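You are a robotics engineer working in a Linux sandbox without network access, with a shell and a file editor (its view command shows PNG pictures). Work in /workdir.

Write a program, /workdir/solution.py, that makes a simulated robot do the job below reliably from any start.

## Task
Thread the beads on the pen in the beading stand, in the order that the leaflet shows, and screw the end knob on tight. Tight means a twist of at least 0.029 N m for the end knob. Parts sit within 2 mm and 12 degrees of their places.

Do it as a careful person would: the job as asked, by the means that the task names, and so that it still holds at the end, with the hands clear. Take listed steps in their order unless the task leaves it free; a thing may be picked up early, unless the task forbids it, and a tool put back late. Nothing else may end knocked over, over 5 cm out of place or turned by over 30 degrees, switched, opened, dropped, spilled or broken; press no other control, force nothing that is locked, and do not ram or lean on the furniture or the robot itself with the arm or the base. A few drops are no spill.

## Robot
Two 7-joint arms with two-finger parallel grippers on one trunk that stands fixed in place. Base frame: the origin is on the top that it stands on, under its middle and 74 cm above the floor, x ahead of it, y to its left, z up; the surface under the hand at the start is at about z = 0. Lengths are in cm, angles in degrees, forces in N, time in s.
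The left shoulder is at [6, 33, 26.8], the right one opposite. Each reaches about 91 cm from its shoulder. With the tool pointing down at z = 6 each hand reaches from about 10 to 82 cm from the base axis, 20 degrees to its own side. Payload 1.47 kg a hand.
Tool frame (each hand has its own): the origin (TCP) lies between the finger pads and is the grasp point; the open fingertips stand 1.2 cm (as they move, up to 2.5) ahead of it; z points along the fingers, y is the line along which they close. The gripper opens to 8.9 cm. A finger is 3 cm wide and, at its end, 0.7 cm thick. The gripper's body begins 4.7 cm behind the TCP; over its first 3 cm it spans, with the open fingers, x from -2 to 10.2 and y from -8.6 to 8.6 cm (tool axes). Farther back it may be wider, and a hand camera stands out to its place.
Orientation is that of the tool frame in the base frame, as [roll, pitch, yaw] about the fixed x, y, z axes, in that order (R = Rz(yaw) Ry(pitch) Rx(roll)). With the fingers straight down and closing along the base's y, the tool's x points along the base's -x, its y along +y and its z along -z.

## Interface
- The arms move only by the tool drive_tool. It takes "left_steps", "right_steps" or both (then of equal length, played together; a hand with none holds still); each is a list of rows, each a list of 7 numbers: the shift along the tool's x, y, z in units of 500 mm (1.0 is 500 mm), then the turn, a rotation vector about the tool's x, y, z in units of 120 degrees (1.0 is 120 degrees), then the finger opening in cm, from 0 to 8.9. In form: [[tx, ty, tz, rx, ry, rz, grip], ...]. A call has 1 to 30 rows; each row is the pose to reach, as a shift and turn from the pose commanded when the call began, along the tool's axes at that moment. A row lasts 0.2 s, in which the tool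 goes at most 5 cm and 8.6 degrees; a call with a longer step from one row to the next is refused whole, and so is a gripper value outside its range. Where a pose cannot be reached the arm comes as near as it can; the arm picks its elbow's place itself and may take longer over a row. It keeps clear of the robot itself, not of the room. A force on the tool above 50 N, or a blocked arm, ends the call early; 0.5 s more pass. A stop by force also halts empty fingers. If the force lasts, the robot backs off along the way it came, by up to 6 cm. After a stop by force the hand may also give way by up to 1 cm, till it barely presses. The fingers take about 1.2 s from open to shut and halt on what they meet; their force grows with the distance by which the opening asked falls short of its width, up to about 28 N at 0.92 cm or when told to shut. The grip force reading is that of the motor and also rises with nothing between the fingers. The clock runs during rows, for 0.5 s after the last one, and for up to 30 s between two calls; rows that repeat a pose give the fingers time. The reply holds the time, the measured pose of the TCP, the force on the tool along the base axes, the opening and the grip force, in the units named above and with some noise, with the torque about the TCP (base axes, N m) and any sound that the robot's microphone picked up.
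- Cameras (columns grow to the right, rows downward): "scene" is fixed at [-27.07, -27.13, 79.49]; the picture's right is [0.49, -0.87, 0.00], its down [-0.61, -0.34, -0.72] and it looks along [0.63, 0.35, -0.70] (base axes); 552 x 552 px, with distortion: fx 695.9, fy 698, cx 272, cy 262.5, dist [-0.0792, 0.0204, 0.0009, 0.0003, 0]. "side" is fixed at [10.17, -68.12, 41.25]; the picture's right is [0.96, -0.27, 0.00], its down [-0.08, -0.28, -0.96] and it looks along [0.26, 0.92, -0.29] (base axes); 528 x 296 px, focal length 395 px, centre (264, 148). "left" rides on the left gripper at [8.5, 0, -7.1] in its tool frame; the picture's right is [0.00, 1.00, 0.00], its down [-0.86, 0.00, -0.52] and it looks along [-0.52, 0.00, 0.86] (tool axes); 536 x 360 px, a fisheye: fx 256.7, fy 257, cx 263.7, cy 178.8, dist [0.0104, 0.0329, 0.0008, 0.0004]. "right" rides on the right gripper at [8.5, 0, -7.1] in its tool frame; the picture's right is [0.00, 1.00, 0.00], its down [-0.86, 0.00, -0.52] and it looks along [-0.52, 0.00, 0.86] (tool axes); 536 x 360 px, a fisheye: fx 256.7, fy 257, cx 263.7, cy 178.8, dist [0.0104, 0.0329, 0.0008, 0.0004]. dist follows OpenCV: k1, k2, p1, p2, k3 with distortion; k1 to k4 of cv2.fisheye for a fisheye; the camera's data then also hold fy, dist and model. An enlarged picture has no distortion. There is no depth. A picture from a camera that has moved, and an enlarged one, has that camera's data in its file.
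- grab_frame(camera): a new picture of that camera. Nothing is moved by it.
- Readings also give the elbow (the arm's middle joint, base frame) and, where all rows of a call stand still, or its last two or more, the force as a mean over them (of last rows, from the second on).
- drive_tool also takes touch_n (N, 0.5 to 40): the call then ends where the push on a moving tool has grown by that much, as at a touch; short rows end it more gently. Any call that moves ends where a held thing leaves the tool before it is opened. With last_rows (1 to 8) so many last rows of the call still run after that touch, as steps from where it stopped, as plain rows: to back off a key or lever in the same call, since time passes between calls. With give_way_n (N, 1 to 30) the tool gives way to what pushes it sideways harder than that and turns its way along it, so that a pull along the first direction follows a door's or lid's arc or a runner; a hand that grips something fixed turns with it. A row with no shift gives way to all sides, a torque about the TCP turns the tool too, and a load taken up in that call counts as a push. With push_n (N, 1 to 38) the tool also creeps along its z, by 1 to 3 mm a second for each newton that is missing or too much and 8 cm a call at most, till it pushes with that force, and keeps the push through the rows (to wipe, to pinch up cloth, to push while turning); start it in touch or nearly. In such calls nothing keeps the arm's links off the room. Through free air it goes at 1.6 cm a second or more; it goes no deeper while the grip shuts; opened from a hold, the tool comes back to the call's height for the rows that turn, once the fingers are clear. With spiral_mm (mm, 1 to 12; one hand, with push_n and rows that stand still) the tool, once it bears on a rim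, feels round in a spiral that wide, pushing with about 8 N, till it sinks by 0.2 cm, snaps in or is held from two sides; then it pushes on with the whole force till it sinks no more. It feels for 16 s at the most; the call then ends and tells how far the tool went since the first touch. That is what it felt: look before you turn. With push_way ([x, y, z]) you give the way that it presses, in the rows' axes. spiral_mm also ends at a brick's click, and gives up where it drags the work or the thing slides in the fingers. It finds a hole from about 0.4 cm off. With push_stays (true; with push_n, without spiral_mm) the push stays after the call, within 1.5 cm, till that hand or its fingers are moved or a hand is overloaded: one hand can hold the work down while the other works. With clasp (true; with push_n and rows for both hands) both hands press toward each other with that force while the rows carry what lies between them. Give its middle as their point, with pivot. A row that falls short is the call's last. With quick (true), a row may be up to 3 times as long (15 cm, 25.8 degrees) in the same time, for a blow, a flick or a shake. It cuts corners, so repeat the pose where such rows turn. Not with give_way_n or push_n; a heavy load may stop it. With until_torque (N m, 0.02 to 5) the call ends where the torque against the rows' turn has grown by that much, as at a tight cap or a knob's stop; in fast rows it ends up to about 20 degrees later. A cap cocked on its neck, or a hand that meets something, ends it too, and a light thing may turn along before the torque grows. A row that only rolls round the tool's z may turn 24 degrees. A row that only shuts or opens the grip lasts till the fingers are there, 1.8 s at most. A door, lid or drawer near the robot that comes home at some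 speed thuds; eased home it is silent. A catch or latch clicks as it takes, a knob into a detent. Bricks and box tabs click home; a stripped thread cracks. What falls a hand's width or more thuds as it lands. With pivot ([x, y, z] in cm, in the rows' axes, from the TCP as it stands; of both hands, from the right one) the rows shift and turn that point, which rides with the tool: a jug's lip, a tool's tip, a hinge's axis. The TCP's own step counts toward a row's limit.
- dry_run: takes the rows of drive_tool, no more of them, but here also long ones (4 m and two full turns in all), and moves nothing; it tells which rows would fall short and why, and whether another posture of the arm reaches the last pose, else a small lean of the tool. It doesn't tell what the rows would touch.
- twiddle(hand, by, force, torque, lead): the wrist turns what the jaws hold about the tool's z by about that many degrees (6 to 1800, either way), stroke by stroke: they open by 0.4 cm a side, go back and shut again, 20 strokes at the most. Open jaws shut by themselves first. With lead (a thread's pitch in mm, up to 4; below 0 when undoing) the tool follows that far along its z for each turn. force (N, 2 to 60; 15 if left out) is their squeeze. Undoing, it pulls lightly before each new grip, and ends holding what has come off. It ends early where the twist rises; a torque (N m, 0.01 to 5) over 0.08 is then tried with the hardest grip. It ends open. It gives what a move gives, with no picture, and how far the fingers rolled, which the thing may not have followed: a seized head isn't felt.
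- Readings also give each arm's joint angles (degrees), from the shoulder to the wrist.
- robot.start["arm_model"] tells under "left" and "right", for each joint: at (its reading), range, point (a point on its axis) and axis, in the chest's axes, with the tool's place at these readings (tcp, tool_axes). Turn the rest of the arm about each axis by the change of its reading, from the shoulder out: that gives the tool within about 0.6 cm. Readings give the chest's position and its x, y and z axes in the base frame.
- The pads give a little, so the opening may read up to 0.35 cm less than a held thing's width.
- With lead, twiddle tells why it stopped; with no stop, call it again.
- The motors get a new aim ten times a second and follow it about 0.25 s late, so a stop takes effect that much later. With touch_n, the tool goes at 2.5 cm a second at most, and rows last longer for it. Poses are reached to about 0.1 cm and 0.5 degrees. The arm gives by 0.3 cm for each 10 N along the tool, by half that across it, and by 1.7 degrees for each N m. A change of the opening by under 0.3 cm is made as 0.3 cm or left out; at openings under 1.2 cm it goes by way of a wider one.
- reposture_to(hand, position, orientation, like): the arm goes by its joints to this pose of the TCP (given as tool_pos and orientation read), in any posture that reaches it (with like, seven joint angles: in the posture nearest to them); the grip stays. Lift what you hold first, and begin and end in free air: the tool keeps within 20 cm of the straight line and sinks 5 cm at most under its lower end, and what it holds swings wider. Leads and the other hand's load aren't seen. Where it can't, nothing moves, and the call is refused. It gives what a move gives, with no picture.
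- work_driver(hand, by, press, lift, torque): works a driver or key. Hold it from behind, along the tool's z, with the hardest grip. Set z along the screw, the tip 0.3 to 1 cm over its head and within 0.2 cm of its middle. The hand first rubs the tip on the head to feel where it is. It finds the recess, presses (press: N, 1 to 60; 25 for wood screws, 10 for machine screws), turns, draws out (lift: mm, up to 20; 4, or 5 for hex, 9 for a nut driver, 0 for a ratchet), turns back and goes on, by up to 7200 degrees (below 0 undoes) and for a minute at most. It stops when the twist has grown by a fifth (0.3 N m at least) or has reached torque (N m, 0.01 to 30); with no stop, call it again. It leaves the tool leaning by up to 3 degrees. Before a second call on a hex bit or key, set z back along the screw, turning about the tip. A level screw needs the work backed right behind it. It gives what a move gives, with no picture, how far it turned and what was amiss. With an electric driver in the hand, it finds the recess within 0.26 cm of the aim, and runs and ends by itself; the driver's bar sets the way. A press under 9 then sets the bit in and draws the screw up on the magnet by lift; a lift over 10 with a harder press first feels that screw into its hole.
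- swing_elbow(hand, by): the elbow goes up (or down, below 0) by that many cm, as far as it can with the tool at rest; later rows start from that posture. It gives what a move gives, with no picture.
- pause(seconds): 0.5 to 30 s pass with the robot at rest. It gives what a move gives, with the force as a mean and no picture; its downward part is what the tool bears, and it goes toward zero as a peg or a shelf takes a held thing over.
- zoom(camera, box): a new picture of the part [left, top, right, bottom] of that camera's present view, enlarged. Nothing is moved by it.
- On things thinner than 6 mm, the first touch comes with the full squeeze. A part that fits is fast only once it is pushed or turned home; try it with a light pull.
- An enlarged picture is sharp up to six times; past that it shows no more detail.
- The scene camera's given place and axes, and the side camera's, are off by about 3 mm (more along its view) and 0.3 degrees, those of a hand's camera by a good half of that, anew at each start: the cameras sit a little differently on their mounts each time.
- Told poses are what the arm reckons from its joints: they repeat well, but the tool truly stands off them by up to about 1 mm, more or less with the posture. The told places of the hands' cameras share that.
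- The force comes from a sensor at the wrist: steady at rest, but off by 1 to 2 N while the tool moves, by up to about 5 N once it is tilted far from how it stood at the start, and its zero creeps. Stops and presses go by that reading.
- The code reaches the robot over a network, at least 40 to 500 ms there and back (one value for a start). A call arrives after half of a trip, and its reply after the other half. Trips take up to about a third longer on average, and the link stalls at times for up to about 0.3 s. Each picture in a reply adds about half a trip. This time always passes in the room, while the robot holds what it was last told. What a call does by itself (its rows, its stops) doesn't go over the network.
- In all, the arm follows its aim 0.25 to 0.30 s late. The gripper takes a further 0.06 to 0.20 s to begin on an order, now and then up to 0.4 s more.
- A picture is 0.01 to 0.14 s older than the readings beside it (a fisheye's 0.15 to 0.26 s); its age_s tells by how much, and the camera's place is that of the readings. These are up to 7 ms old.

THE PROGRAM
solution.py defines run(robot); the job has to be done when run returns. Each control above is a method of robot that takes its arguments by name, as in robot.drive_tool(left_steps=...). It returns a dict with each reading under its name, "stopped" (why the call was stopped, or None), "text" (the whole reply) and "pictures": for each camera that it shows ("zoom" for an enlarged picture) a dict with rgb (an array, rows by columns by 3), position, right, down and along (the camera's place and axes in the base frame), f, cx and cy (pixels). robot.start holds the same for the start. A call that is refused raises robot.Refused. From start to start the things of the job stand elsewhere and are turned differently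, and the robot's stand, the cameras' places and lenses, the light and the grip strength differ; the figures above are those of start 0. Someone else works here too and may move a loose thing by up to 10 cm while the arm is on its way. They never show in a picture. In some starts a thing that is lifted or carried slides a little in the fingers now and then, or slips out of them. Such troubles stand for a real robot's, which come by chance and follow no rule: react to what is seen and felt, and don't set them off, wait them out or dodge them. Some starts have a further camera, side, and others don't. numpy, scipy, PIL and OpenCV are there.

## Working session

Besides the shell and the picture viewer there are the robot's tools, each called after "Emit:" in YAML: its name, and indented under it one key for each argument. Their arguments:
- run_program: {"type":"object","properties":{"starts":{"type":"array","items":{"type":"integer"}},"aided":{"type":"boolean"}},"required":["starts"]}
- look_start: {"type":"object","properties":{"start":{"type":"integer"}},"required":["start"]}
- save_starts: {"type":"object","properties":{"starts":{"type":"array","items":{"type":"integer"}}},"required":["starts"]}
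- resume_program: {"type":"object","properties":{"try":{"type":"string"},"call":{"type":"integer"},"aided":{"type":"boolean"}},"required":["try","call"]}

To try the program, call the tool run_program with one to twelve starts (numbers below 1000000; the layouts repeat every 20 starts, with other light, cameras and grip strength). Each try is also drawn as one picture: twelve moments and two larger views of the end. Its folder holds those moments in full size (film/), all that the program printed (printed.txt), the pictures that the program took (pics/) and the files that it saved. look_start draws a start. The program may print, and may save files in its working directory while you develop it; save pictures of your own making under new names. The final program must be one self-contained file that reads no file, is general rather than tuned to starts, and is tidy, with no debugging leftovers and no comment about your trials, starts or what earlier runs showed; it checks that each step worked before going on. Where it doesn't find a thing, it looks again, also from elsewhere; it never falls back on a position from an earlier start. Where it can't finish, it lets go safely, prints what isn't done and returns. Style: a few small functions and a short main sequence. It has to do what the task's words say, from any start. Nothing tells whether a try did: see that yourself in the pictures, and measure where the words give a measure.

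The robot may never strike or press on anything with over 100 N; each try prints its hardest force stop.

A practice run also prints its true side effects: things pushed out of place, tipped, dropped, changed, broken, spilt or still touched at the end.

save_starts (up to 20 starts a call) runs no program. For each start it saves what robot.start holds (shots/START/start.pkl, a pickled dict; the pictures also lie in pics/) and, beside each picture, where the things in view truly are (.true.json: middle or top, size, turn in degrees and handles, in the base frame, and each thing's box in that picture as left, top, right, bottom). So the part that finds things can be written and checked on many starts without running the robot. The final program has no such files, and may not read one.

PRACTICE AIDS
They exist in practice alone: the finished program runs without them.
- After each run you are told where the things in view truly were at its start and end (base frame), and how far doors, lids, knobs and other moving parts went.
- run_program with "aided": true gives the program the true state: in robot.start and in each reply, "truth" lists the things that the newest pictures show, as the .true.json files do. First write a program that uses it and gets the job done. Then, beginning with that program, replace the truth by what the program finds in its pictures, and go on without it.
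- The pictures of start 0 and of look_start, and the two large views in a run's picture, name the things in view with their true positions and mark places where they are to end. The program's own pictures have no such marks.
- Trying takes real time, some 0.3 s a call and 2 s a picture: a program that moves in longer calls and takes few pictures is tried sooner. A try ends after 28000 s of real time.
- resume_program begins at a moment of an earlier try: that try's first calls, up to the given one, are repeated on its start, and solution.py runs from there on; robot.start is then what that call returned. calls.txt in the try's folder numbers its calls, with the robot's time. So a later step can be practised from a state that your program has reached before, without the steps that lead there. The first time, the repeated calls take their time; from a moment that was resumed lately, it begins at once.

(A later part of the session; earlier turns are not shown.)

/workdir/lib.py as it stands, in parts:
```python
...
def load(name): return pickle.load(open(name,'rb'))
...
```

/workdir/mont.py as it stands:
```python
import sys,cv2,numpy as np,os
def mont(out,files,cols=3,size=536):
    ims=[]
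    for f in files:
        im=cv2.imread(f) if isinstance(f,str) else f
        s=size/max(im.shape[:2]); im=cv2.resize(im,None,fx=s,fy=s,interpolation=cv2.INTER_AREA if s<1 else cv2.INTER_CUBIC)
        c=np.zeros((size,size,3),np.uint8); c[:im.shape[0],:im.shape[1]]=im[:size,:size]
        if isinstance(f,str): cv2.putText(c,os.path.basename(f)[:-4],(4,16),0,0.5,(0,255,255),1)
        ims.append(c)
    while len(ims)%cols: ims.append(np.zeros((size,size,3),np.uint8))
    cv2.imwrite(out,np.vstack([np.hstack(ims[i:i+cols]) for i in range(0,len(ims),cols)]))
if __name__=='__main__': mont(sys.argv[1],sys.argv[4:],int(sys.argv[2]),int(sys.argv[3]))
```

```bash
cd /workdir && tail -12 runs/040_start600/calls.txt | cut -c1-300; ls runs/040_start600; python3 - <<'E'
import cv2,glob,numpy as np
ims=[]
for d in sorted(glob.glob('runs/040_start*')):
    ps=sorted(glob.glob(d+'/pics/*_zoom.png'),key=lambda p:int(p.split('/')[-1].split('_')[0]))
    f=sorted(glob.glob(d+'/film/*.png'))[-1]
    im=cv2.imread(f); im=cv2.resize(im,(300,300),interpolation=cv2.INTER_AREA); cv2.putText(im,d[-3:],(4,18),0,0.6,(0,255,255),2); ims.append(im)
cv2.imwrite('v/m.png',np.vstack([np.hstack(ims[:5]),np.hstack(ims[5:])]))
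E
```

```text
501 808.1 s drive_tool
502 811.6 s drive_tool
503 813.3 s drive_tool
504 814.7 s drive_tool
505 816.0 s drive_tool
506 817.2 s drive_tool
507 818.6 s drive_tool
508 819.9 s drive_tool
509 821.8 s drive_tool
510 823.3 s drive_tool
511 824.8 s drive_tool
512 826.5 s drive_tool
calls.txt
film
film.png
pics
printed.txt
solution.py
```

View /workdir/v/m.png

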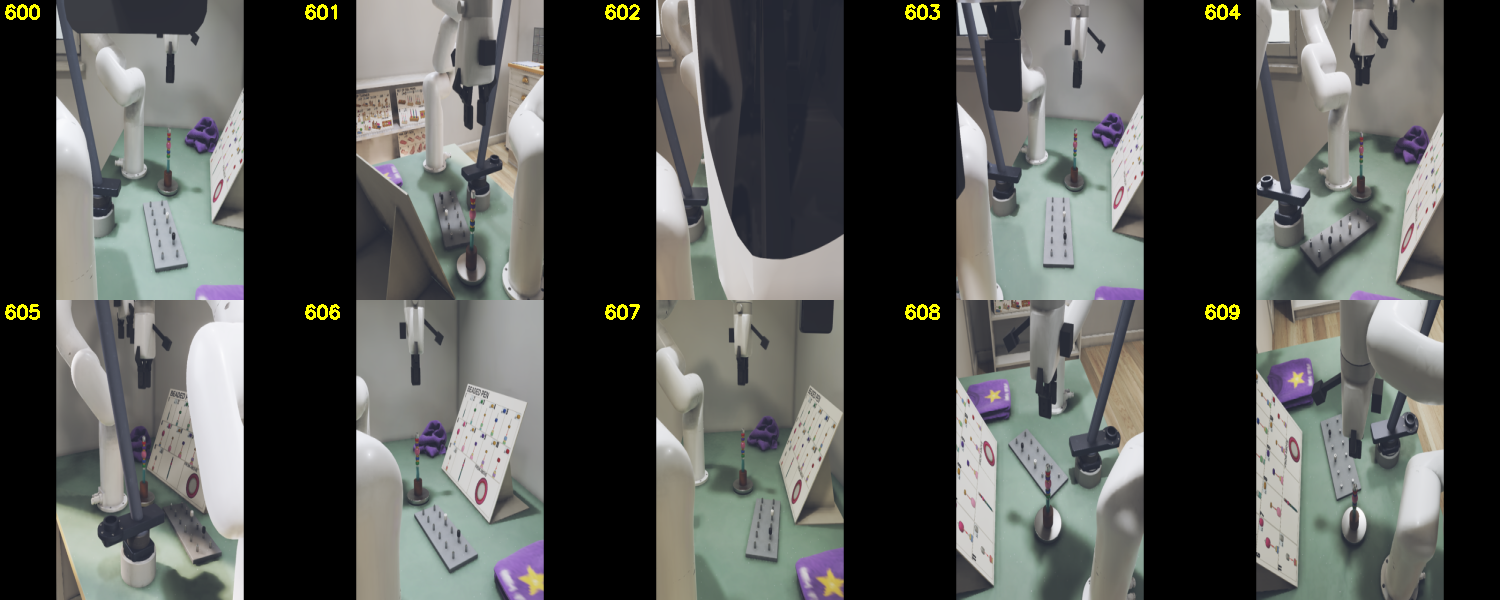

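```bash
cd /workdir && for d in runs/040_start*; do echo $d $(ls $d/pics | grep -c 'zoom.png') zooms $(ls $d/pics | grep -cE '(left|right).png') frames $(grep -c dry_run $d/calls.txt) dry; done
```

```text
runs/040_start600 76 zooms 15 frames 34 dry
runs/040_start601 78 zooms 17 frames 33 dry
runs/040_start602 80 zooms 15 frames 36 dry
runs/040_start603 76 zooms 15 frames 34 dry
runs/040_start604 76 zooms 17 frames 36 dry
runs/040_start605 78 zooms 17 frames 28 dry
runs/040_start606 76 zooms 15 frames 34 dry
runs/040_start607 82 zooms 16 frames 37 dry
runs/040_start608 76 zooms 15 frames 34 dry
runs/040_start609 129 zooms 17 frames 51 dry
```

Emit:
run_program:
  starts: [610,611,612,613,614,615,616,617,618,619]

```text
start 610: the program ran to its end; ended at 729 s after 523 calls; force stops 0; side effects: none; picture: runs/041_start610/film.png
truly, at the start (base frame, cm): beadable pen middle [28.0, 12.5, 9.2], turned -90.0 degrees; disc bead middle [27.7, -8.4, 2.6], turned 122.0 degrees; spacer bead middle [17.1, -0.2, 2.5], turned 122.0 degrees; disc bead middle [26.1, -14.4, 2.6], turned 122.0 degrees; spacer bead middle [19.4, -3.7, 2.5], turned 122.0 degrees; glitter ball bead middle [23.2, -1.3, 3.1], turned 122.0 degrees; spacer bead middle [21.6, -7.3, 2.5], turned 122.0 degrees; disc bead middle [32.2, -15.5, 2.6], turned 122.0 degrees; spacer bead middle [23.8, -10.8, 2.5], turned 122.0 degrees; disc bead middle [28.3, -17.9, 2.6], turned 122.0 degrees; end knob middle [21.0, 2.3, 2.9], turned 122.0 degrees; folded purple t-shirt middle [48.0, -37.9, 3.1], turned -89.0 degrees; folded purple t-shirt middle [49.0, -37.5, 1.0], turned -91.0 degrees; beading leaflet middle [54.0, 15.9, 13.3], turned -75.0 degrees; barrel bead middle [25.5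, -4.8, 2.9], turned 122.0 degrees; beading stand middle [28.0, 12.5, 2.6], turned -90.0 degrees
truly, at the end (base frame, cm): beadable pen middle [28.0, 12.5, 9.2], turned -97.0 degrees; disc bead middle [28.0, 12.5, 9.8], turned 138.0 degrees; spacer bead middle [28.0, 12.5, 10.4], turned 122.0 degrees; disc bead middle [28.0, 12.5, 11.0], turned 143.0 degrees; spacer bead middle [28.0, 12.5, 11.6], turned 168.0 degrees; glitter ball bead middle [28.0, 12.5, 12.8], turned 138.0 degrees; spacer bead middle [28.1, 12.5, 14.0], turned 151.0 degrees; disc bead middle [28.1, 12.5, 14.6], turned 136.0 degrees; spacer bead middle [28.0, 12.5, 15.2], turned 149.0 degrees; disc bead middle [28.0, 12.5, 15.8], turned 140.0 degrees; end knob middle [28.0, 12.5, 16.9], turned 107.0 degrees; beading stand middle [28.0, 12.5, 2.6], turned -90.0 degrees; barrel bead middle [25.6, -4.8, 2.9], turned 122.0 degrees; beading leaflet middle [54.0, 15.9, 13.3], turned -75.0 degrees; bead board middle [24.8, -7.8, 1.3], turned -58.0 degrees; barrel bead middle [30.1, -11.9, 2.9], turned 122.0 degrees
The beads are threaded and the end knob is tight.

start 611: the program ran to its end; ended at 682 s after 533 calls; force stops 0; side effects: none; picture: runs/041_start611/film.png
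truly, at the start (base frame, cm): beadable pen middle [28.0, 17.5, 9.2], turned -90.0 degrees; disc bead middle [25.3, -8.1, 2.6], turned 92.0 degrees; spacer bead middle [20.3, 4.3, 2.5], turned 92.0 degrees; disc bead middle [20.8, -12.5, 2.6], turned 92.0 degrees; spacer bead middle [20.4, 0.1, 2.5], turned 92.0 degrees; glitter ball bead middle [25.0, 0.3, 3.1], turned 92.0 degrees; spacer bead middle [20.6, -4.1, 2.5], turned 92.0 degrees; disc bead middle [25.6, -16.5, 2.6], turned 92.0 degrees; spacer bead middle [20.7, -8.3, 2.5], turned 92.0 degrees; disc bead middle [21.0, -16.7, 2.6], turned 92.0 degrees; end knob middle [24.9, 4.5, 2.9], turned 92.0 degrees; beading leaflet middle [54.0, 14.4, 13.3], turned -70.0 degrees; beading stand middle [28.0, 17.5, 2.6], turned -90.0 degrees; barrel bead middle [25.2, -3.9, 2.9], turned 92.0 degrees; barrel bead middle [25.4, -12.3, 2.9], turned 92.0 degrees; bead board middle [22.9, -6.1, 1.3], turned -88.0 degrees
truly, at the end (base frame, cm): beadable pen middle [28.0, 17.5, 9.2], turned -96.0 degrees; disc bead middle [28.0, 17.5, 9.8], turned 117.0 degrees; spacer bead middle [28.0, 17.5, 10.4], turned 123.0 degrees; disc bead middle [28.0, 17.5, 11.0], turned 102.0 degrees; spacer bead middle [28.0, 17.5, 11.6], turned 102.0 degrees; glitter ball bead middle [28.0, 17.5, 12.8], turned 118.0 degrees; spacer bead middle [28.0, 17.5, 14.0], turned 117.0 degrees; disc bead middle [28.0, 17.5, 14.6], turned 172.0 degrees; spacer bead middle [28.0, 17.5, 15.2], turned 115.0 degrees; disc bead middle [28.0, 17.5, 15.8], turned 114.0 degrees; end knob middle [28.0, 17.5, 16.9], turned 56.0 degrees; beading stand middle [28.0, 17.5, 2.6], turned -90.0 degrees; beading leaflet middle [54.0, 14.4, 13.3], turned -70.0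 degrees; barrel bead middle [25.2, -3.9, 2.9], turned 92.0 degrees; bead board middle [23.0, -6.1, 1.3], turned -88.0 degrees; barrel bead middle [25.5, -12.3, 2.9], turned 92.0 degrees
The beads are threaded and the end knob is tight.

start 612: the program ran to its end; ended at 658 s after 512 calls; force stops 0; side effects: none; picture: runs/041_start612/film.png
truly, at the start (base frame, cm): beadable pen middle [23.0, 7.5, 9.2], turned -90.0 degrees; disc bead middle [25.1, -17.8, 2.6], turned 80.0 degrees; spacer bead middle [22.9, -4.5, 2.5], turned 80.0 degrees; disc bead middle [19.9, -21.1, 2.6], turned 80.0 degrees; spacer bead middle [22.1, -8.7, 2.5], turned 80.0 degrees; glitter ball bead middle [26.7, -9.5, 3.1], turned 80.0 degrees; spacer bead middle [21.4, -12.8, 2.5], turned 80.0 degrees; disc bead middle [23.6, -26.0, 2.6], turned 80.0 degrees; spacer bead middle [20.6, -16.9, 2.5], turned 80.0 degrees; disc bead middle [19.1, -25.2, 2.6], turned 80.0 degrees; end knob middle [27.4, -5.4, 2.9], turned 80.0 degrees; beading leaflet middle [47.4, -6.3, 13.3], turned -95.0 degrees; folded purple t-shirt middle [43.0, -43.0, 3.1], turned -89.0 degrees; folded purple t-shirt middle [44.0, -42.6, 1.0], turned -91.0 degrees; barrel bead middle [25.9, -13.6, 2.9], turned 80.0 degrees; beading stand middle [23.0, 7.5, 2.6], turned -90.0 degrees
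truly, at the end (base frame, cm): beadable pen middle [23.0, 7.5, 9.2], turned -97.0 degrees; disc bead middle [23.0, 7.5, 9.8], turned 96.0 degrees; spacer bead middle [23.0, 7.4, 10.4], turned 105.0 degrees; disc bead middle [23.0, 7.5, 11.0], turned 104.0 degrees; spacer bead middle [23.0, 7.4, 11.6], turned 100.0 degrees; glitter ball bead middle [23.0, 7.4, 12.8], turned 84.0 degrees; spacer bead middle [23.0, 7.5, 14.0], turned 108.0 degrees; disc bead middle [23.0, 7.5, 14.6], turned 121.0 degrees; spacer bead middle [23.0, 7.5, 15.2], turned 99.0 degrees; disc bead middle [23.0, 7.5, 15.8], turned -11.0 degrees; end knob middle [23.0, 7.5, 16.9], turned 32.0 degrees; beading stand middle [23.0, 7.5, 2.6], turned -90.0 degrees; barrel bead middle [25.9, -13.6, 2.9], turned 80.0 degrees; beading leaflet middle [47.4, -6.3, 13.3], turned -95.0 degrees; bead board middle [23.2, -15.3, 1.3], turned -100.0 degrees; barrel bead middle [24.4, -21.9, 2.9], turned 80.0 degrees
The beads are threaded and the end knob is tight.

start 613: the program ran to its end; ended at 682 s after 515 calls; force stops 0; side effects: none; picture: runs/041_start613/film.png
truly, at the start (base frame, cm): beadable pen middle [23.0, 17.5, 9.2], turned -90.0 degrees; disc bead middle [29.7, -5.4, 2.6], turned 89.0 degrees; spacer bead middle [25.4, 7.3, 2.5], turned 89.0 degrees; disc bead middle [25.1, -9.5, 2.6], turned 89.0 degrees; spacer bead middle [25.3, 3.1, 2.5], turned 89.0 degrees; glitter ball bead middle [29.9, 3.0, 3.1], turned 89.0 degrees; spacer bead middle [25.2, -1.1, 2.5], turned 89.0 degrees; disc bead middle [29.6, -13.8, 2.6], turned 89.0 degrees; spacer bead middle [25.1, -5.3, 2.5], turned 89.0 degrees; disc bead middle [25.0, -13.7, 2.6], turned 89.0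 degrees; end knob middle [30.0, 7.2, 2.9], turned 89.0 degrees; beading leaflet middle [49.1, 13.5, 13.3], turned -89.0 degrees; folded purple t-shirt middle [43.0, -33.0, 3.1], turned -89.0 degrees; folded purple t-shirt middle [44.0, -32.5, 1.0], turned -91.0 degrees; barrel bead middle [29.7, -9.6, 2.9], turned 89.0 degrees; barrel bead middle [29.8, -1.2, 2.9], turned 89.0 degrees
truly, at the end (base frame, cm): beadable pen middle [23.0, 17.5, 9.2], turned -96.0 degrees; disc bead middle [23.0, 17.5, 9.8], turned 116.0 degrees; spacer bead middle [23.0, 17.5, 10.4], turned 104.0 degrees; disc bead middle [23.0, 17.5, 11.0], turned 111.0 degrees; spacer bead middle [23.0, 17.5, 11.6], turned 106.0 degrees; glitter ball bead middle [23.0, 17.4, 12.8], turned 95.0 degrees; spacer bead middle [23.0, 17.5, 14.0], turned 106.0 degrees; disc bead middle [23.0, 17.5, 14.6], turned 113.0 degrees; spacer bead middle [23.0, 17.5, 15.2], turned 99.0 degrees; disc bead middle [23.0, 17.5, 15.8], turned 107.0 degrees; end knob middle [23.0, 17.5, 16.9], turned 36.0 degrees; beading stand middle [23.0, 17.5, 2.6], turned -90.0 degrees; beading leaflet middle [49.1, 13.5, 13.3], turned -89.0 degrees; barrel bead middle [29.8, -1.2, 2.9], turned 89.0 degrees; bead board middle [27.4, -3.3, 1.3], turned -91.0 degrees; barrel bead middle [29.6, -9.6, 2.9], turned 89.0 degrees
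The beads are threaded and the end knob is tight.

start 614: the program ran to its end; ended at 699 s after 542 calls; force stops 0; side effects: none; picture: runs/041_start614/film.png
truly, at the start (base frame, cm): beadable pen middle [23.0, 7.5, 9.2], turned -90.0 degrees; disc bead middle [28.8, -16.2, 2.6], turned 69.0 degrees; spacer bead middle [29.0, -2.8, 2.5], turned 69.0 degrees; disc bead middle [23.1, -18.5, 2.6], turned 69.0 degrees; spacer bead middle [27.5, -6.7, 2.5], turned 69.0 degrees; glitter ball bead middle [31.8, -8.3, 3.1], turned 69.0 degrees; spacer bead middle [26.0, -10.6, 2.5], turned 69.0 degrees; disc bead middle [25.9, -24.0, 2.6], turned 69.0 degrees; spacer bead middle [24.5, -14.6, 2.5], turned 69.0 degrees; disc bead middle [21.6, -22.4, 2.6], turned 69.0 degrees; end knob middle [33.3, -4.4, 2.9], turned 69.0 degrees; beading leaflet middle [52.1, -0.2, 13.3], turned -79.0 degrees; barrel bead middle [30.3, -12.2, 2.9], turned 69.0 degrees; folded purple t-shirt middle [43.0, -43.0, 3.1], turned -89.0 degrees; folded purple t-shirt middle [44.0, -42.6, 1.0], turned -91.0 degrees; bead board middle [27.4, -13.4, 1.3], turned -111.0 degrees
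truly, at the end (base frame, cm): beadable pen middle [23.0, 7.5, 9.2], turned -96.0 degrees; disc bead middle [23.0, 7.5, 9.8], turned 73.0 degrees; spacer bead middle [23.0, 7.5, 10.4], turned 50.0 degrees; disc bead middle [23.1, 7.5, 11.0], turned 96.0 degrees; spacer bead middle [23.0, 7.5, 11.6], turned 90.0 degrees; glitter ball bead middle [23.0, 7.4, 12.8], turned 61.0 degrees; spacer bead middle [23.0, 7.5, 14.0], turned 70.0 degrees; disc bead middle [23.1, 7.5, 14.6], turned 79.0 degrees; spacer bead middle [23.0, 7.4, 15.2], turned 78.0 degrees; disc bead middle [23.0, 7.4, 15.8], turned 81.0 degrees; end knob middle [23.0, 7.5, 16.9], turned -8.0 degrees; beading stand middle [23.0, 7.5, 2.6], turned -90.0 degrees; barrel bead middle [30.2, -12.2, 2.9], turned 70.0 degrees; beading leaflet middle [52.1, -0.2, 13.3], turned -79.0 degrees; bead board middle [27.3, -13.4, 1.3], turned -110.0 degrees; barrel bead middle [27.3, -20.1, 2.9], turned 70.0 degrees
The beads are threaded and the end knob is tight.

start 615: the program ran to its end; ended at 827 s after 650 calls; force stops 0; side effects: bead pen tipped; picture: runs/041_start615/film.png
truly, at the start (base frame, cm): beadable pen middle [28.0, 12.5, 9.2], turned -90.0 degrees; disc bead middle [24.7, -14.3, 2.6], turned 61.0 degrees; spacer bead middle [26.8, -1.1, 2.5], turned 61.0 degrees; disc bead middle [18.6, -15.7, 2.6], turned 61.0 degrees; spacer bead middle [24.8, -4.8, 2.5], turned 61.0 degrees; glitter ball bead middle [28.8, -7.0, 3.1], turned 61.0 degrees; spacer bead middle [22.7, -8.4, 2.5], turned 61.0 degrees; disc bead middle [20.5, -21.7, 2.6], turned 61.0 degrees; spacer bead middle [20.7, -12.1, 2.5], turned 61.0 degrees; disc bead middle [16.5, -19.4, 2.6],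 turned 61.0 degrees; end knob middle [30.9, -3.4, 2.9], turned 61.0 degrees; beading leaflet middle [56.1, 13.2, 13.3], turned -78.0 degrees; folded purple t-shirt middle [48.0, -37.9, 3.1], turned -89.0 degrees; folded purple t-shirt middle [49.0, -37.5, 1.0], turned -91.0 degrees; beading stand middle [28.0, 12.5, 2.6], turned -90.0 degrees; barrel bead middle [26.7, -10.7, 2.9], turned 61.0 degrees
truly, at the end (base frame, cm): beadable pen middle [36.4, 24.9, 0.8], turned -22.0 degrees; disc bead middle [36.9, 26.2, 0.8], turned 159.0 degrees; disc bead middle [37.4, 27.5, 0.8], turned -19.0 degrees; glitter ball bead middle [38.1, 29.4, 1.0], turned 159.0 degrees; spacer bead middle [39.0, 34.9, 0.3], turned -11.0 degrees; disc bead middle [35.1, 37.6, 0.7], turned 11.0 degrees; spacer bead middle [38.1, 38.9, 0.6], turned 138.0 degrees; disc bead middle [42.2, 32.7, 0.4], turned 127.0 degrees; end knob middle [30.9, -3.3, 2.9], turned 56.0 degrees; beading leaflet middle [56.1, 13.2, 13.3], turned -78.0 degrees; barrel bead middle [26.7, -10.7, 2.9], turned 61.0 degrees; bead board middle [23.7, -11.4, 1.3], turned -119.0 degrees; barrel bead middle [22.6, -18.0, 2.9], turned 61.0 degrees; beading stand middle [28.0, 12.5, 2.6], turned -90.0 degrees; folded purple t-shirt middle [48.0, -37.9, 3.1], turned -89.0 degrees
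The other hand takes over: the pen's rod was not found.
Stopped: the pen's rod was not found. Not done: end knob.

start 616: the program ran to its end; ended at 829 s after 512 calls; force stops 0; side effects: none; picture: runs/041_start616/film.png
truly, at the start (base frame, cm): beadable pen middle [18.0, 7.5, 9.2], turned -90.0 degrees; disc bead middle [24.8, -14.2, 2.6], turned 92.0 degrees; spacer bead middle [19.8, -1.8, 2.5], turned 92.0 degrees; disc bead middle [20.4, -18.6, 2.6], turned 92.0 degrees; spacer bead middle [19.9, -6.0, 2.5], turned 92.0 degrees; glitter ball bead middle [24.5, -5.8, 3.1], turned 92.0 degrees; spacer bead middle [20.1, -10.2, 2.5], turned 92.0 degrees; disc bead middle [25.1, -22.6, 2.6], turned 92.0 degrees; spacer bead middle [20.2, -14.4, 2.5], turned 92.0 degrees; disc bead middle [20.5, -22.8, 2.6], turned 92.0 degrees; end knob middle [24.4, -1.6, 2.9], turned 92.0 degrees; beading leaflet middle [44.3, -6.6, 13.3], turned -78.0 degrees; barrel bead middle [24.7, -10.0, 2.9], turned 92.0 degrees; folded purple t-shirt middle [38.0, -43.0, 3.1], turned -89.0 degrees; barrel bead middle [25.0, -18.4, 2.9], turned 92.0 degrees; folded purple t-shirt middle [39.0, -42.5, 1.0], turned -91.0 degrees
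truly, at the end (base frame, cm): beadable pen middle [18.0, 7.5, 9.2], turned -96.0 degrees; disc bead middle [18.0, 7.4, 9.8], turned 108.0 degrees; spacer bead middle [18.1, 7.5, 10.4], turned 109.0 degrees; disc bead middle [18.0, 7.4, 11.0], turned 119.0 degrees; spacer bead middle [18.0, 7.5, 11.6], turned 54.0 degrees; glitter ball bead middle [18.0, 7.5, 12.8], turned 120.0 degrees; spacer bead middle [18.0, 7.5, 14.0], turned 116.0 degrees; disc bead middle [18.0, 7.4, 14.6], turned 128.0 degrees; spacer bead middle [18.0, 7.5, 15.2], turned 113.0 degrees; disc bead middle [18.0, 7.4, 15.8], turned 64.0 degrees; end knob middle [18.0, 7.5, 16.9], turned 72.0 degrees; beading stand middle [18.0, 7.5, 2.6], turned -90.0 degrees; barrel bead middle [24.7, -10.0, 2.9], turned 92.0 degrees; bead board middle [22.4, -12.2, 1.3], turned -88.0 degrees; beading leaflet middle [44.3, -6.6, 13.3], turned -78.0 degrees; barrel bead middle [25.0, -18.4, 2.9], turned 92.0 degrees
The beads are threaded and the end knob is tight.

start 617: the program ran to its end; ended at 745 s after 555 calls; force stops 0; side effects: none; picture: runs/041_start617/film.png
truly, at the start (base frame, cm): beadable pen middle [13.0, 17.5, 9.2], turned -90.0 degrees; disc bead middle [19.7, -7.7, 2.6], turned 75.0 degrees; spacer bead middle [18.6, 5.7, 2.5], turned 75.0 degrees; disc bead middle [14.2, -10.5, 2.6], turned 75.0 degrees; spacer bead middle [17.5, 1.6, 2.5], turned 75.0 degrees; glitter ball bead middle [21.9, 0.4, 3.1], turned 75.0 degrees; spacer bead middle [16.4, -2.4, 2.5], turned 75.0 degrees; disc bead middle [17.6, -15.8, 2.6], turned 75.0 degrees; spacer bead middle [15.3, -6.5, 2.5], turned 75.0 degrees; disc bead middle [13.1, -14.6, 2.6], turned 75.0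 degrees; end knob middle [23.0, 4.5, 2.9], turned 75.0 degrees; folded purple t-shirt middle [33.0, -33.0, 3.1], turned -89.0 degrees; folded purple t-shirt middle [34.0, -32.6, 1.0], turned -91.0 degrees; beading leaflet middle [42.1, 19.3, 13.3], turned -87.0 degrees
truly, at the end (base frame, cm): beadable pen middle [13.0, 17.5, 9.2], turned -96.0 degrees; disc bead middle [13.0, 17.5, 9.8], turned 90.0 degrees; spacer bead middle [13.0, 17.5, 10.4], turned 56.0 degrees; disc bead middle [13.0, 17.5, 11.0], turned 70.0 degrees; spacer bead middle [13.0, 17.5, 11.6], turned 8.0 degrees; glitter ball bead middle [13.0, 17.5, 12.8], turned 69.0 degrees; spacer bead middle [13.0, 17.5, 14.0], turned -4.0 degrees; disc bead middle [13.0, 17.5, 14.6], turned 85.0 degrees; spacer bead middle [13.0, 17.5, 15.2], turned 48.0 degrees; disc bead middle [13.0, 17.5, 15.8], turned 80.0 degrees; end knob middle [13.0, 17.5, 16.9], turned 11.0 degrees; beading stand middle [13.0, 17.5, 2.6], turned -90.0 degrees; barrel bead middle [20.8, -3.7, 2.9], turned 75.0 degrees; beading leaflet middle [42.1, 19.3, 13.3], turned -87.0 degrees; bead board middle [18.0, -5.2, 1.3], turned -105.0 degrees; barrel bead middle [18.6, -11.8, 2.9], turned 75.0 degrees
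The beads are threaded and the end knob is tight.

start 618: the program ran to its end; ended at 815 s after 530 calls; force stops 0; side effects: none; picture: runs/041_start618/film.png
truly, at the start (base frame, cm): beadable pen middle [28.0, 22.5, 9.2], turned -90.0 degrees; disc bead middle [32.4, -0.7, 2.6], turned 70.0 degrees; spacer bead middle [32.4, 12.8, 2.5], turned 70.0 degrees; disc bead middle [26.6, -3.0, 2.6], turned 70.0 degrees; spacer bead middle [31.0, 8.8, 2.5], turned 70.0 degrees; glitter ball bead middle [35.3, 7.2, 3.1], turned 70.0 degrees; spacer bead middle [29.5, 4.9, 2.5], turned 70.0 degrees; disc bead middle [29.5, -8.6, 2.6], turned 70.0 degrees; spacer bead middle [28.1, 0.9, 2.5], turned 70.0 degrees; disc bead middle [25.2, -7.0, 2.6], turned 70.0 degrees; end knob middle [36.7, 11.2, 2.9], turned 70.0 degrees; beading leaflet middle [56.0, 22.4, 13.3], turned -85.0 degrees; beading stand middle [28.0, 22.5, 2.6], turned -90.0 degrees; barrel bead middle [33.8, 3.3, 2.9], turned 70.0 degrees; barrel bead middle [31.0, -4.6, 2.9], turned 70.0 degrees; bead board middle [31.0, 2.1, 1.3], turned -110.0 degrees
truly, at the end (base frame, cm): beadable pen middle [28.0, 22.5, 9.2], turned -97.0 degrees; disc bead middle [28.0, 22.5, 9.8], turned 78.0 degrees; spacer bead middle [28.0, 22.5, 10.4], turned 63.0 degrees; disc bead middle [28.0, 22.5, 11.0], turned 95.0 degrees; spacer bead middle [28.0, 22.5, 11.6], turned 75.0 degrees; glitter ball bead middle [28.0, 22.5, 12.8], turned 82.0 degrees; spacer bead middle [28.0, 22.5, 14.0], turned 72.0 degrees; disc bead middle [28.0, 22.5, 14.6], turned 95.0 degrees; spacer bead middle [28.0, 22.5, 15.2], turned 80.0 degrees; disc bead middle [28.0, 22.5, 15.8], turned 61.0 degrees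; end knob middle [28.0, 22.5, 16.9], turned 35.0 degrees; beading stand middle [28.0, 22.5, 2.6], turned -90.0 degrees; barrel bead middle [33.8, 3.3, 2.9], turned 70.0 degrees; beading leaflet middle [56.0, 22.4, 13.3], turned -85.0 degrees; bead board middle [30.9, 2.1, 1.3], turned -110.0 degrees; barrel bead middle [30.9, -4.6, 2.9], turned 70.0 degrees
The beads are threaded and the end knob is tight.

start 619: the program ran to its end; ended at 740 s after 513 calls; force stops 0; side effects: none; picture: runs/041_start619/film.png
truly, at the start (base frame, cm): beadable pen middle [18.0, 12.5, 9.2], turned -90.0 degrees; disc bead middle [24.6, -13.3, 2.6], turned 84.0 degrees; spacer bead middle [21.3, -0.3, 2.5], turned 84.0 degrees; disc bead middle [19.6, -17.0, 2.6], turned 84.0 degrees; spacer bead middle [20.9, -4.4, 2.5], turned 84.0 degrees; glitter ball bead middle [25.5, -4.9, 3.1], turned 84.0 degrees; spacer bead middle [20.5, -8.6, 2.5], turned 84.0 degrees; disc bead middle [23.7, -21.6, 2.6], turned 84.0 degrees; spacer bead middle [20.0, -12.8, 2.5], turned 84.0 degrees; disc bead middle [19.2, -21.2, 2.6], turned 84.0 degrees; end knob middle [25.9, -0.8, 2.9], turned 84.0 degrees; beading leaflet middle [46.0, 2.8, 13.3], turned -106.0 degrees; folded purple t-shirt middle [38.0, -38.0, 3.1], turned -89.0 degrees; folded purple t-shirt middle [39.0, -37.5, 1.0], turned -91.0 degrees; barrel bead middle [25.0, -9.1, 2.9], turned 84.0 degrees; barrel bead middle [24.2, -17.5, 2.9], turned 84.0 degrees
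truly, at the end (base frame, cm): beadable pen middle [18.0, 12.5, 9.2], turned -96.0 degrees; disc bead middle [18.0, 12.4, 9.8], turned 91.0 degrees; spacer bead middle [18.0, 12.5, 10.4], turned 95.0 degrees; disc bead middle [18.0, 12.5, 11.0], turned 92.0 degrees; spacer bead middle [18.0, 12.5, 11.6], turned 92.0 degrees; glitter ball bead middle [18.0, 12.5, 12.8], turned 92.0 degrees; spacer bead middle [18.0, 12.5, 14.0], turned 91.0 degrees; disc bead middle [18.0, 12.4, 14.6], turned -167.0 degrees; spacer bead middle [18.0, 12.4, 15.2], turned 95.0 degrees; disc bead middle [18.0, 12.4, 15.8], turned -3.0 degrees; end knob middle [18.0, 12.5, 16.9], turned 19.0 degrees; beading stand middle [18.0, 12.5, 2.6], turned -90.0 degrees; barrel bead middle [24.9, -9.1, 2.9], turned 84.0 degrees; beading leaflet middle [46.0, 2.8, 13.3], turned -106.0 degrees; bead board middle [22.4, -11.0, 1.3], turned -96.0 degrees; barrel bead middle [24.1, -17.5, 2.9], turned 84.0 degrees
The beads are threaded and the end knob is tight.
```

```bash
cd /workdir && d=runs/041_start615; ls $d/film; awk '{printf "%s:%s:%s ", $1,$2,substr($4,1,2)}' $d/calls.txt | tr ' ' '\n' | sed -n '395,530p' | tr '\n' ' '; ls $d/pics | grep png | sort -n | awk -F_ '$1>395' | tr '\n' ' '
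```

```text
00_0s.png
01_41s.png
02_65s.png
03_100s.png
04_142s.png
05_206s.png
06_258s.png
07_362s.png
08_499s.png
09_651s.png
10_724s.png
11_827s.png
395:517.1:zo 396:518.6:dr 397:518.7:zo 398:520.2:dr 399:521.5:dr 400:522.5:dr 401:522.6:dr 402:523.6:dr 403:524.6:dr 404:524.7:zo 405:526.2:dr 406:526.3:zo 407:527.6:dr 408:528.3:zo 409:531.1:dr 410:532.8:dr 411:532.9:zo 412:534.4:dr 413:534.5:zo 414:536.0:dr 415:537.2:dr 416:538.3:dr 417:538.4:dr 418:539.4:dr 419:540.6:dr 420:540.7:zo 421:542.2:dr 422:542.3:zo 423:543.6:dr 424:544.3:zo 425:547.1:dr 426:548.8:dr 427:548.9:zo 428:550.4:dr 429:550.5:zo 430:552.0:dr 431:553.2:dr 432:554.2:dr 433:554.4:dr 434:555.4:dr 435:556.4:dr 436:556.5:zo 437:557.8:dr 438:558.0:zo 439:559.3:dr 440:560.0:zo 441:562.5:dr 442:564.2:dr 443:564.3:zo 444:565.8:dr 445:565.9:zo 446:567.4:dr 447:568.6:dr 448:569.7:dr 449:569.8:dr 450:570.8:dr 451:572.0:dr 452:572.1:zo 453:573.4:dr 454:573.5:zo 455:574.8:dr 456:575.6:zo 457:578.5:dr 458:580.5:dr 459:580.6:zo 460:582.1:dr 461:582.2:zo 462:584.0:dr 463:585.3:dr 464:586.3:dr 465:586.4:dr 466:587.5:dr 467:588.5:dr 468:588.6:zo 469:589.9:dr 470:590.0:zo 471:591.3:dr 472:594.2:dr 473:595.9:re 474:596.0:gr 475:596.8:dr 476:599.2:dr 477:600.2:dr 478:600.3:zo 479:601.6:dr 480:601.7:zo 481:602.8:dr 482:605.8:dr 483:607.1:re 484:607.2:gr 485:607.9:dr 486:610.3:dr 487:611.5:dr 488:611.6:zo 489:613.3:dr 490:613.4:zo 491:614.7:dr 492:617.3:dr 493:619.3:re 494:619.4:gr 495:621.7:dr 496:623.0:re 497:623.1:gr 498:623.6:dr 499:626.0:dr 500:627.2:dr 501:627.4:zo 502:628.8:dr 503:628.9:zo 504:630.2:dr 505:633.4:dr 506:635.0:re 507:635.1:gr 508:635.8:dr 509:638.2:dr 510:639.3:dr 511:639.4:zo 512:640.5:dr 513:640.6:zo 514:641.7:dr 515:644.5:dr 516:646.1:re 517:646.2:gr 518:646.9:dr 519:649.3:dr 520:650.6:dr 521:650.7:zo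 522:652.0:dr 523:652.1:zo 524:653.2:dr 525:656.4:dr 526:657.5:re 527:657.6:gr 528:658.2:dr 529:660.6:dr 530:661.9:dr 402_zoom.png 404_zoom.png 415_zoom.png 417_zoom.png 419_zoom.png 423_zoom.png 425_zoom.png 432_zoom.png 434_zoom.png 436_zoom.png 439_zoom.png 441_zoom.png 448_zoom.png 451_zoom.png 453_zoom.png 456_zoom.png 458_zoom.png 465_zoom.png 467_zoom.png 469_zoom.png 472_zoom.png 474_zoom.png 482_zoom.png 484_zoom.png 486_zoom.png 489_zoom.png 491_zoom.png 498_zoom.png 500_zoom.png 502_zoom.png 505_zoom.png 507_zoom.png 515_zoom.png 517_zoom.png 521_left.png 525_zoom.png 527_zoom.png 531_left.png 535_zoom.png 537_zoom.png 542_left.png 545_left.png 549_zoom.png 551_zoom.png 555_left.png 559_zoom.png 561_zoom.png 565_left.png 570_zoom.png 572_zoom.png 576_left.png 580_zoom.png 582_zoom.png 586_left.png 589_left.png 593_zoom.png 595_zoom.png 599_left.png 610_right.png 615_zoom.png 617_zoom.png 622_right.png 626_zoom.png 628_zoom.png 632_right.png 636_zoom.png 638_zoom.png 642_right.png 645_right.png 649_zoom.png 652_zoom.png 656_right.png 660_zoom.png 662_zoom.png 666_right.png 670_zoom.png 672_zoom.png 676_right.png 680_zoom.png 682_zoom.png 687_right.png 690_right.png 694_zoom.png 696_zoom.png 700_right.png 
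```

View /workdir/runs/041_start615/film.png

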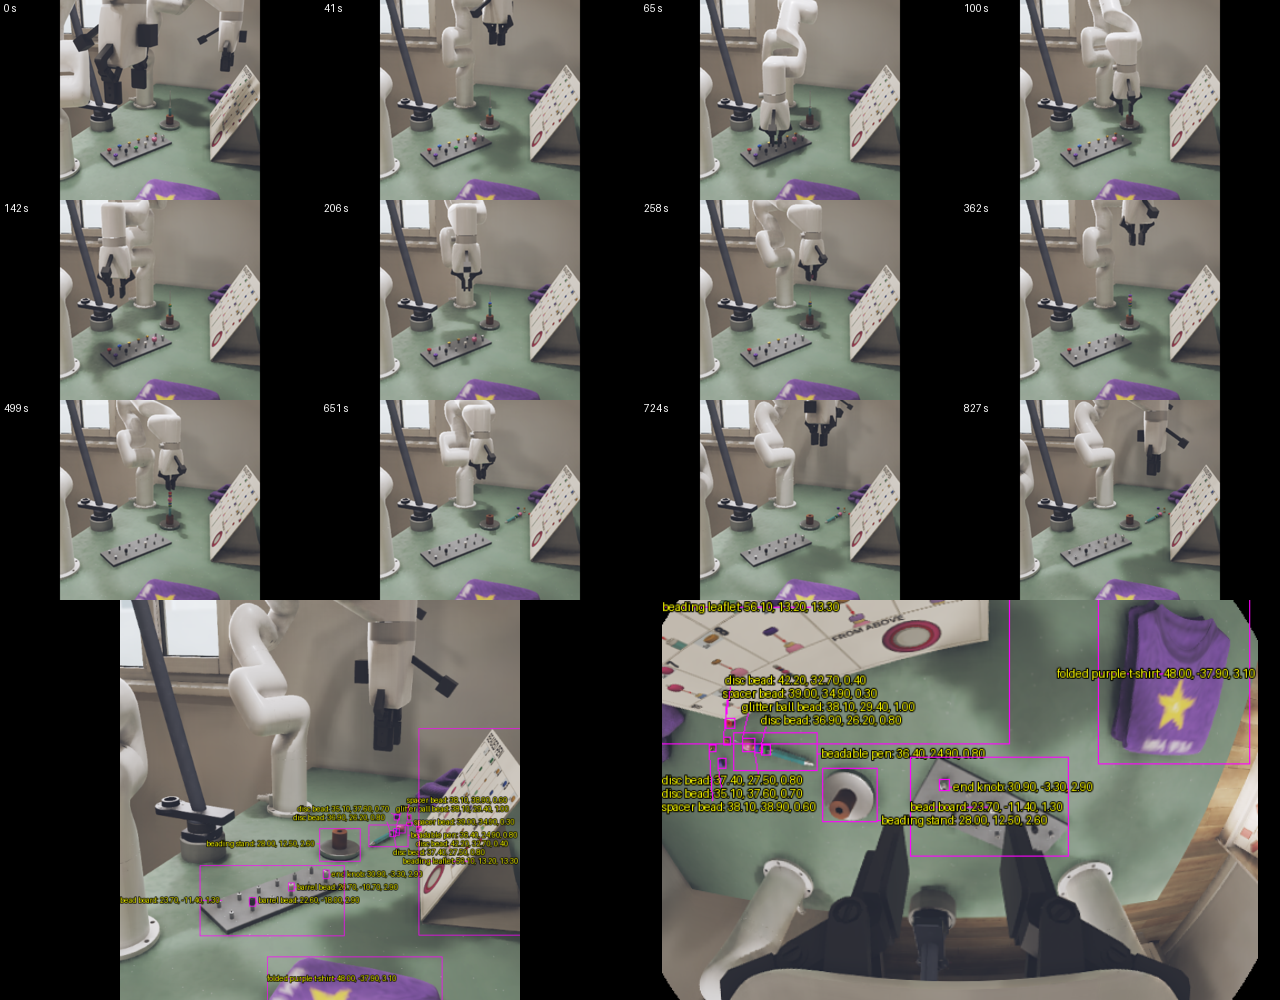

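```bash
cd /workdir && d=runs/041_start615/pics; python3 mont.py v/m.png 5 290 $(for n in 415 417 419 423 425 432 434 436 439 441 448 451 453 456 458 465 467 469 472 474 482 484 486 489 491 498 500 502 505 507; do echo $d/${n}_zoom.png; done); python3 - <<'E'
import json
for n in [419,423,425,436,439,441,453,456,458,469,472,474,486,489,491,502,505,507,515]:
    j=json.load(open(f'/workdir/runs/041_start615/pics/{n}_zoom.json')); print(n,[round(x,2) for x in j['position']],end='; ')
print(j.keys())
E
```

```text
419 [34.53, 6.97, 31.08]; 423 [34.39, 6.69, 25.64]; 425 [34.35, 6.68, 26.43]; 436 [34.52, 7.01, 31.03]; 439 [34.31, 6.78, 25.67]; 441 [34.4, 6.76, 26.4]; 453 [34.57, 6.91, 31.08]; 456 [34.61, 6.59, 25.94]; 458 [34.52, 6.55, 26.65]; 469 [34.58, 6.97, 30.99]; 472 [34.33, 6.44, 25.94]; 474 [34.3, 6.39, 26.68]; 486 [34.47, 6.95, 31.0]; 489 [34.58, 6.78, 25.93]; 491 [34.52, 6.78, 26.73]; 502 [34.56, 6.97, 31.1]; 505 [34.21, 6.76, 25.62]; 507 [34.19, 6.75, 26.39]; 515 [31.9, 4.1, 31.04]; dict_keys(['position', 'right', 'down', 'along', 'f', 'cx', 'cy', 'age_s'])
```

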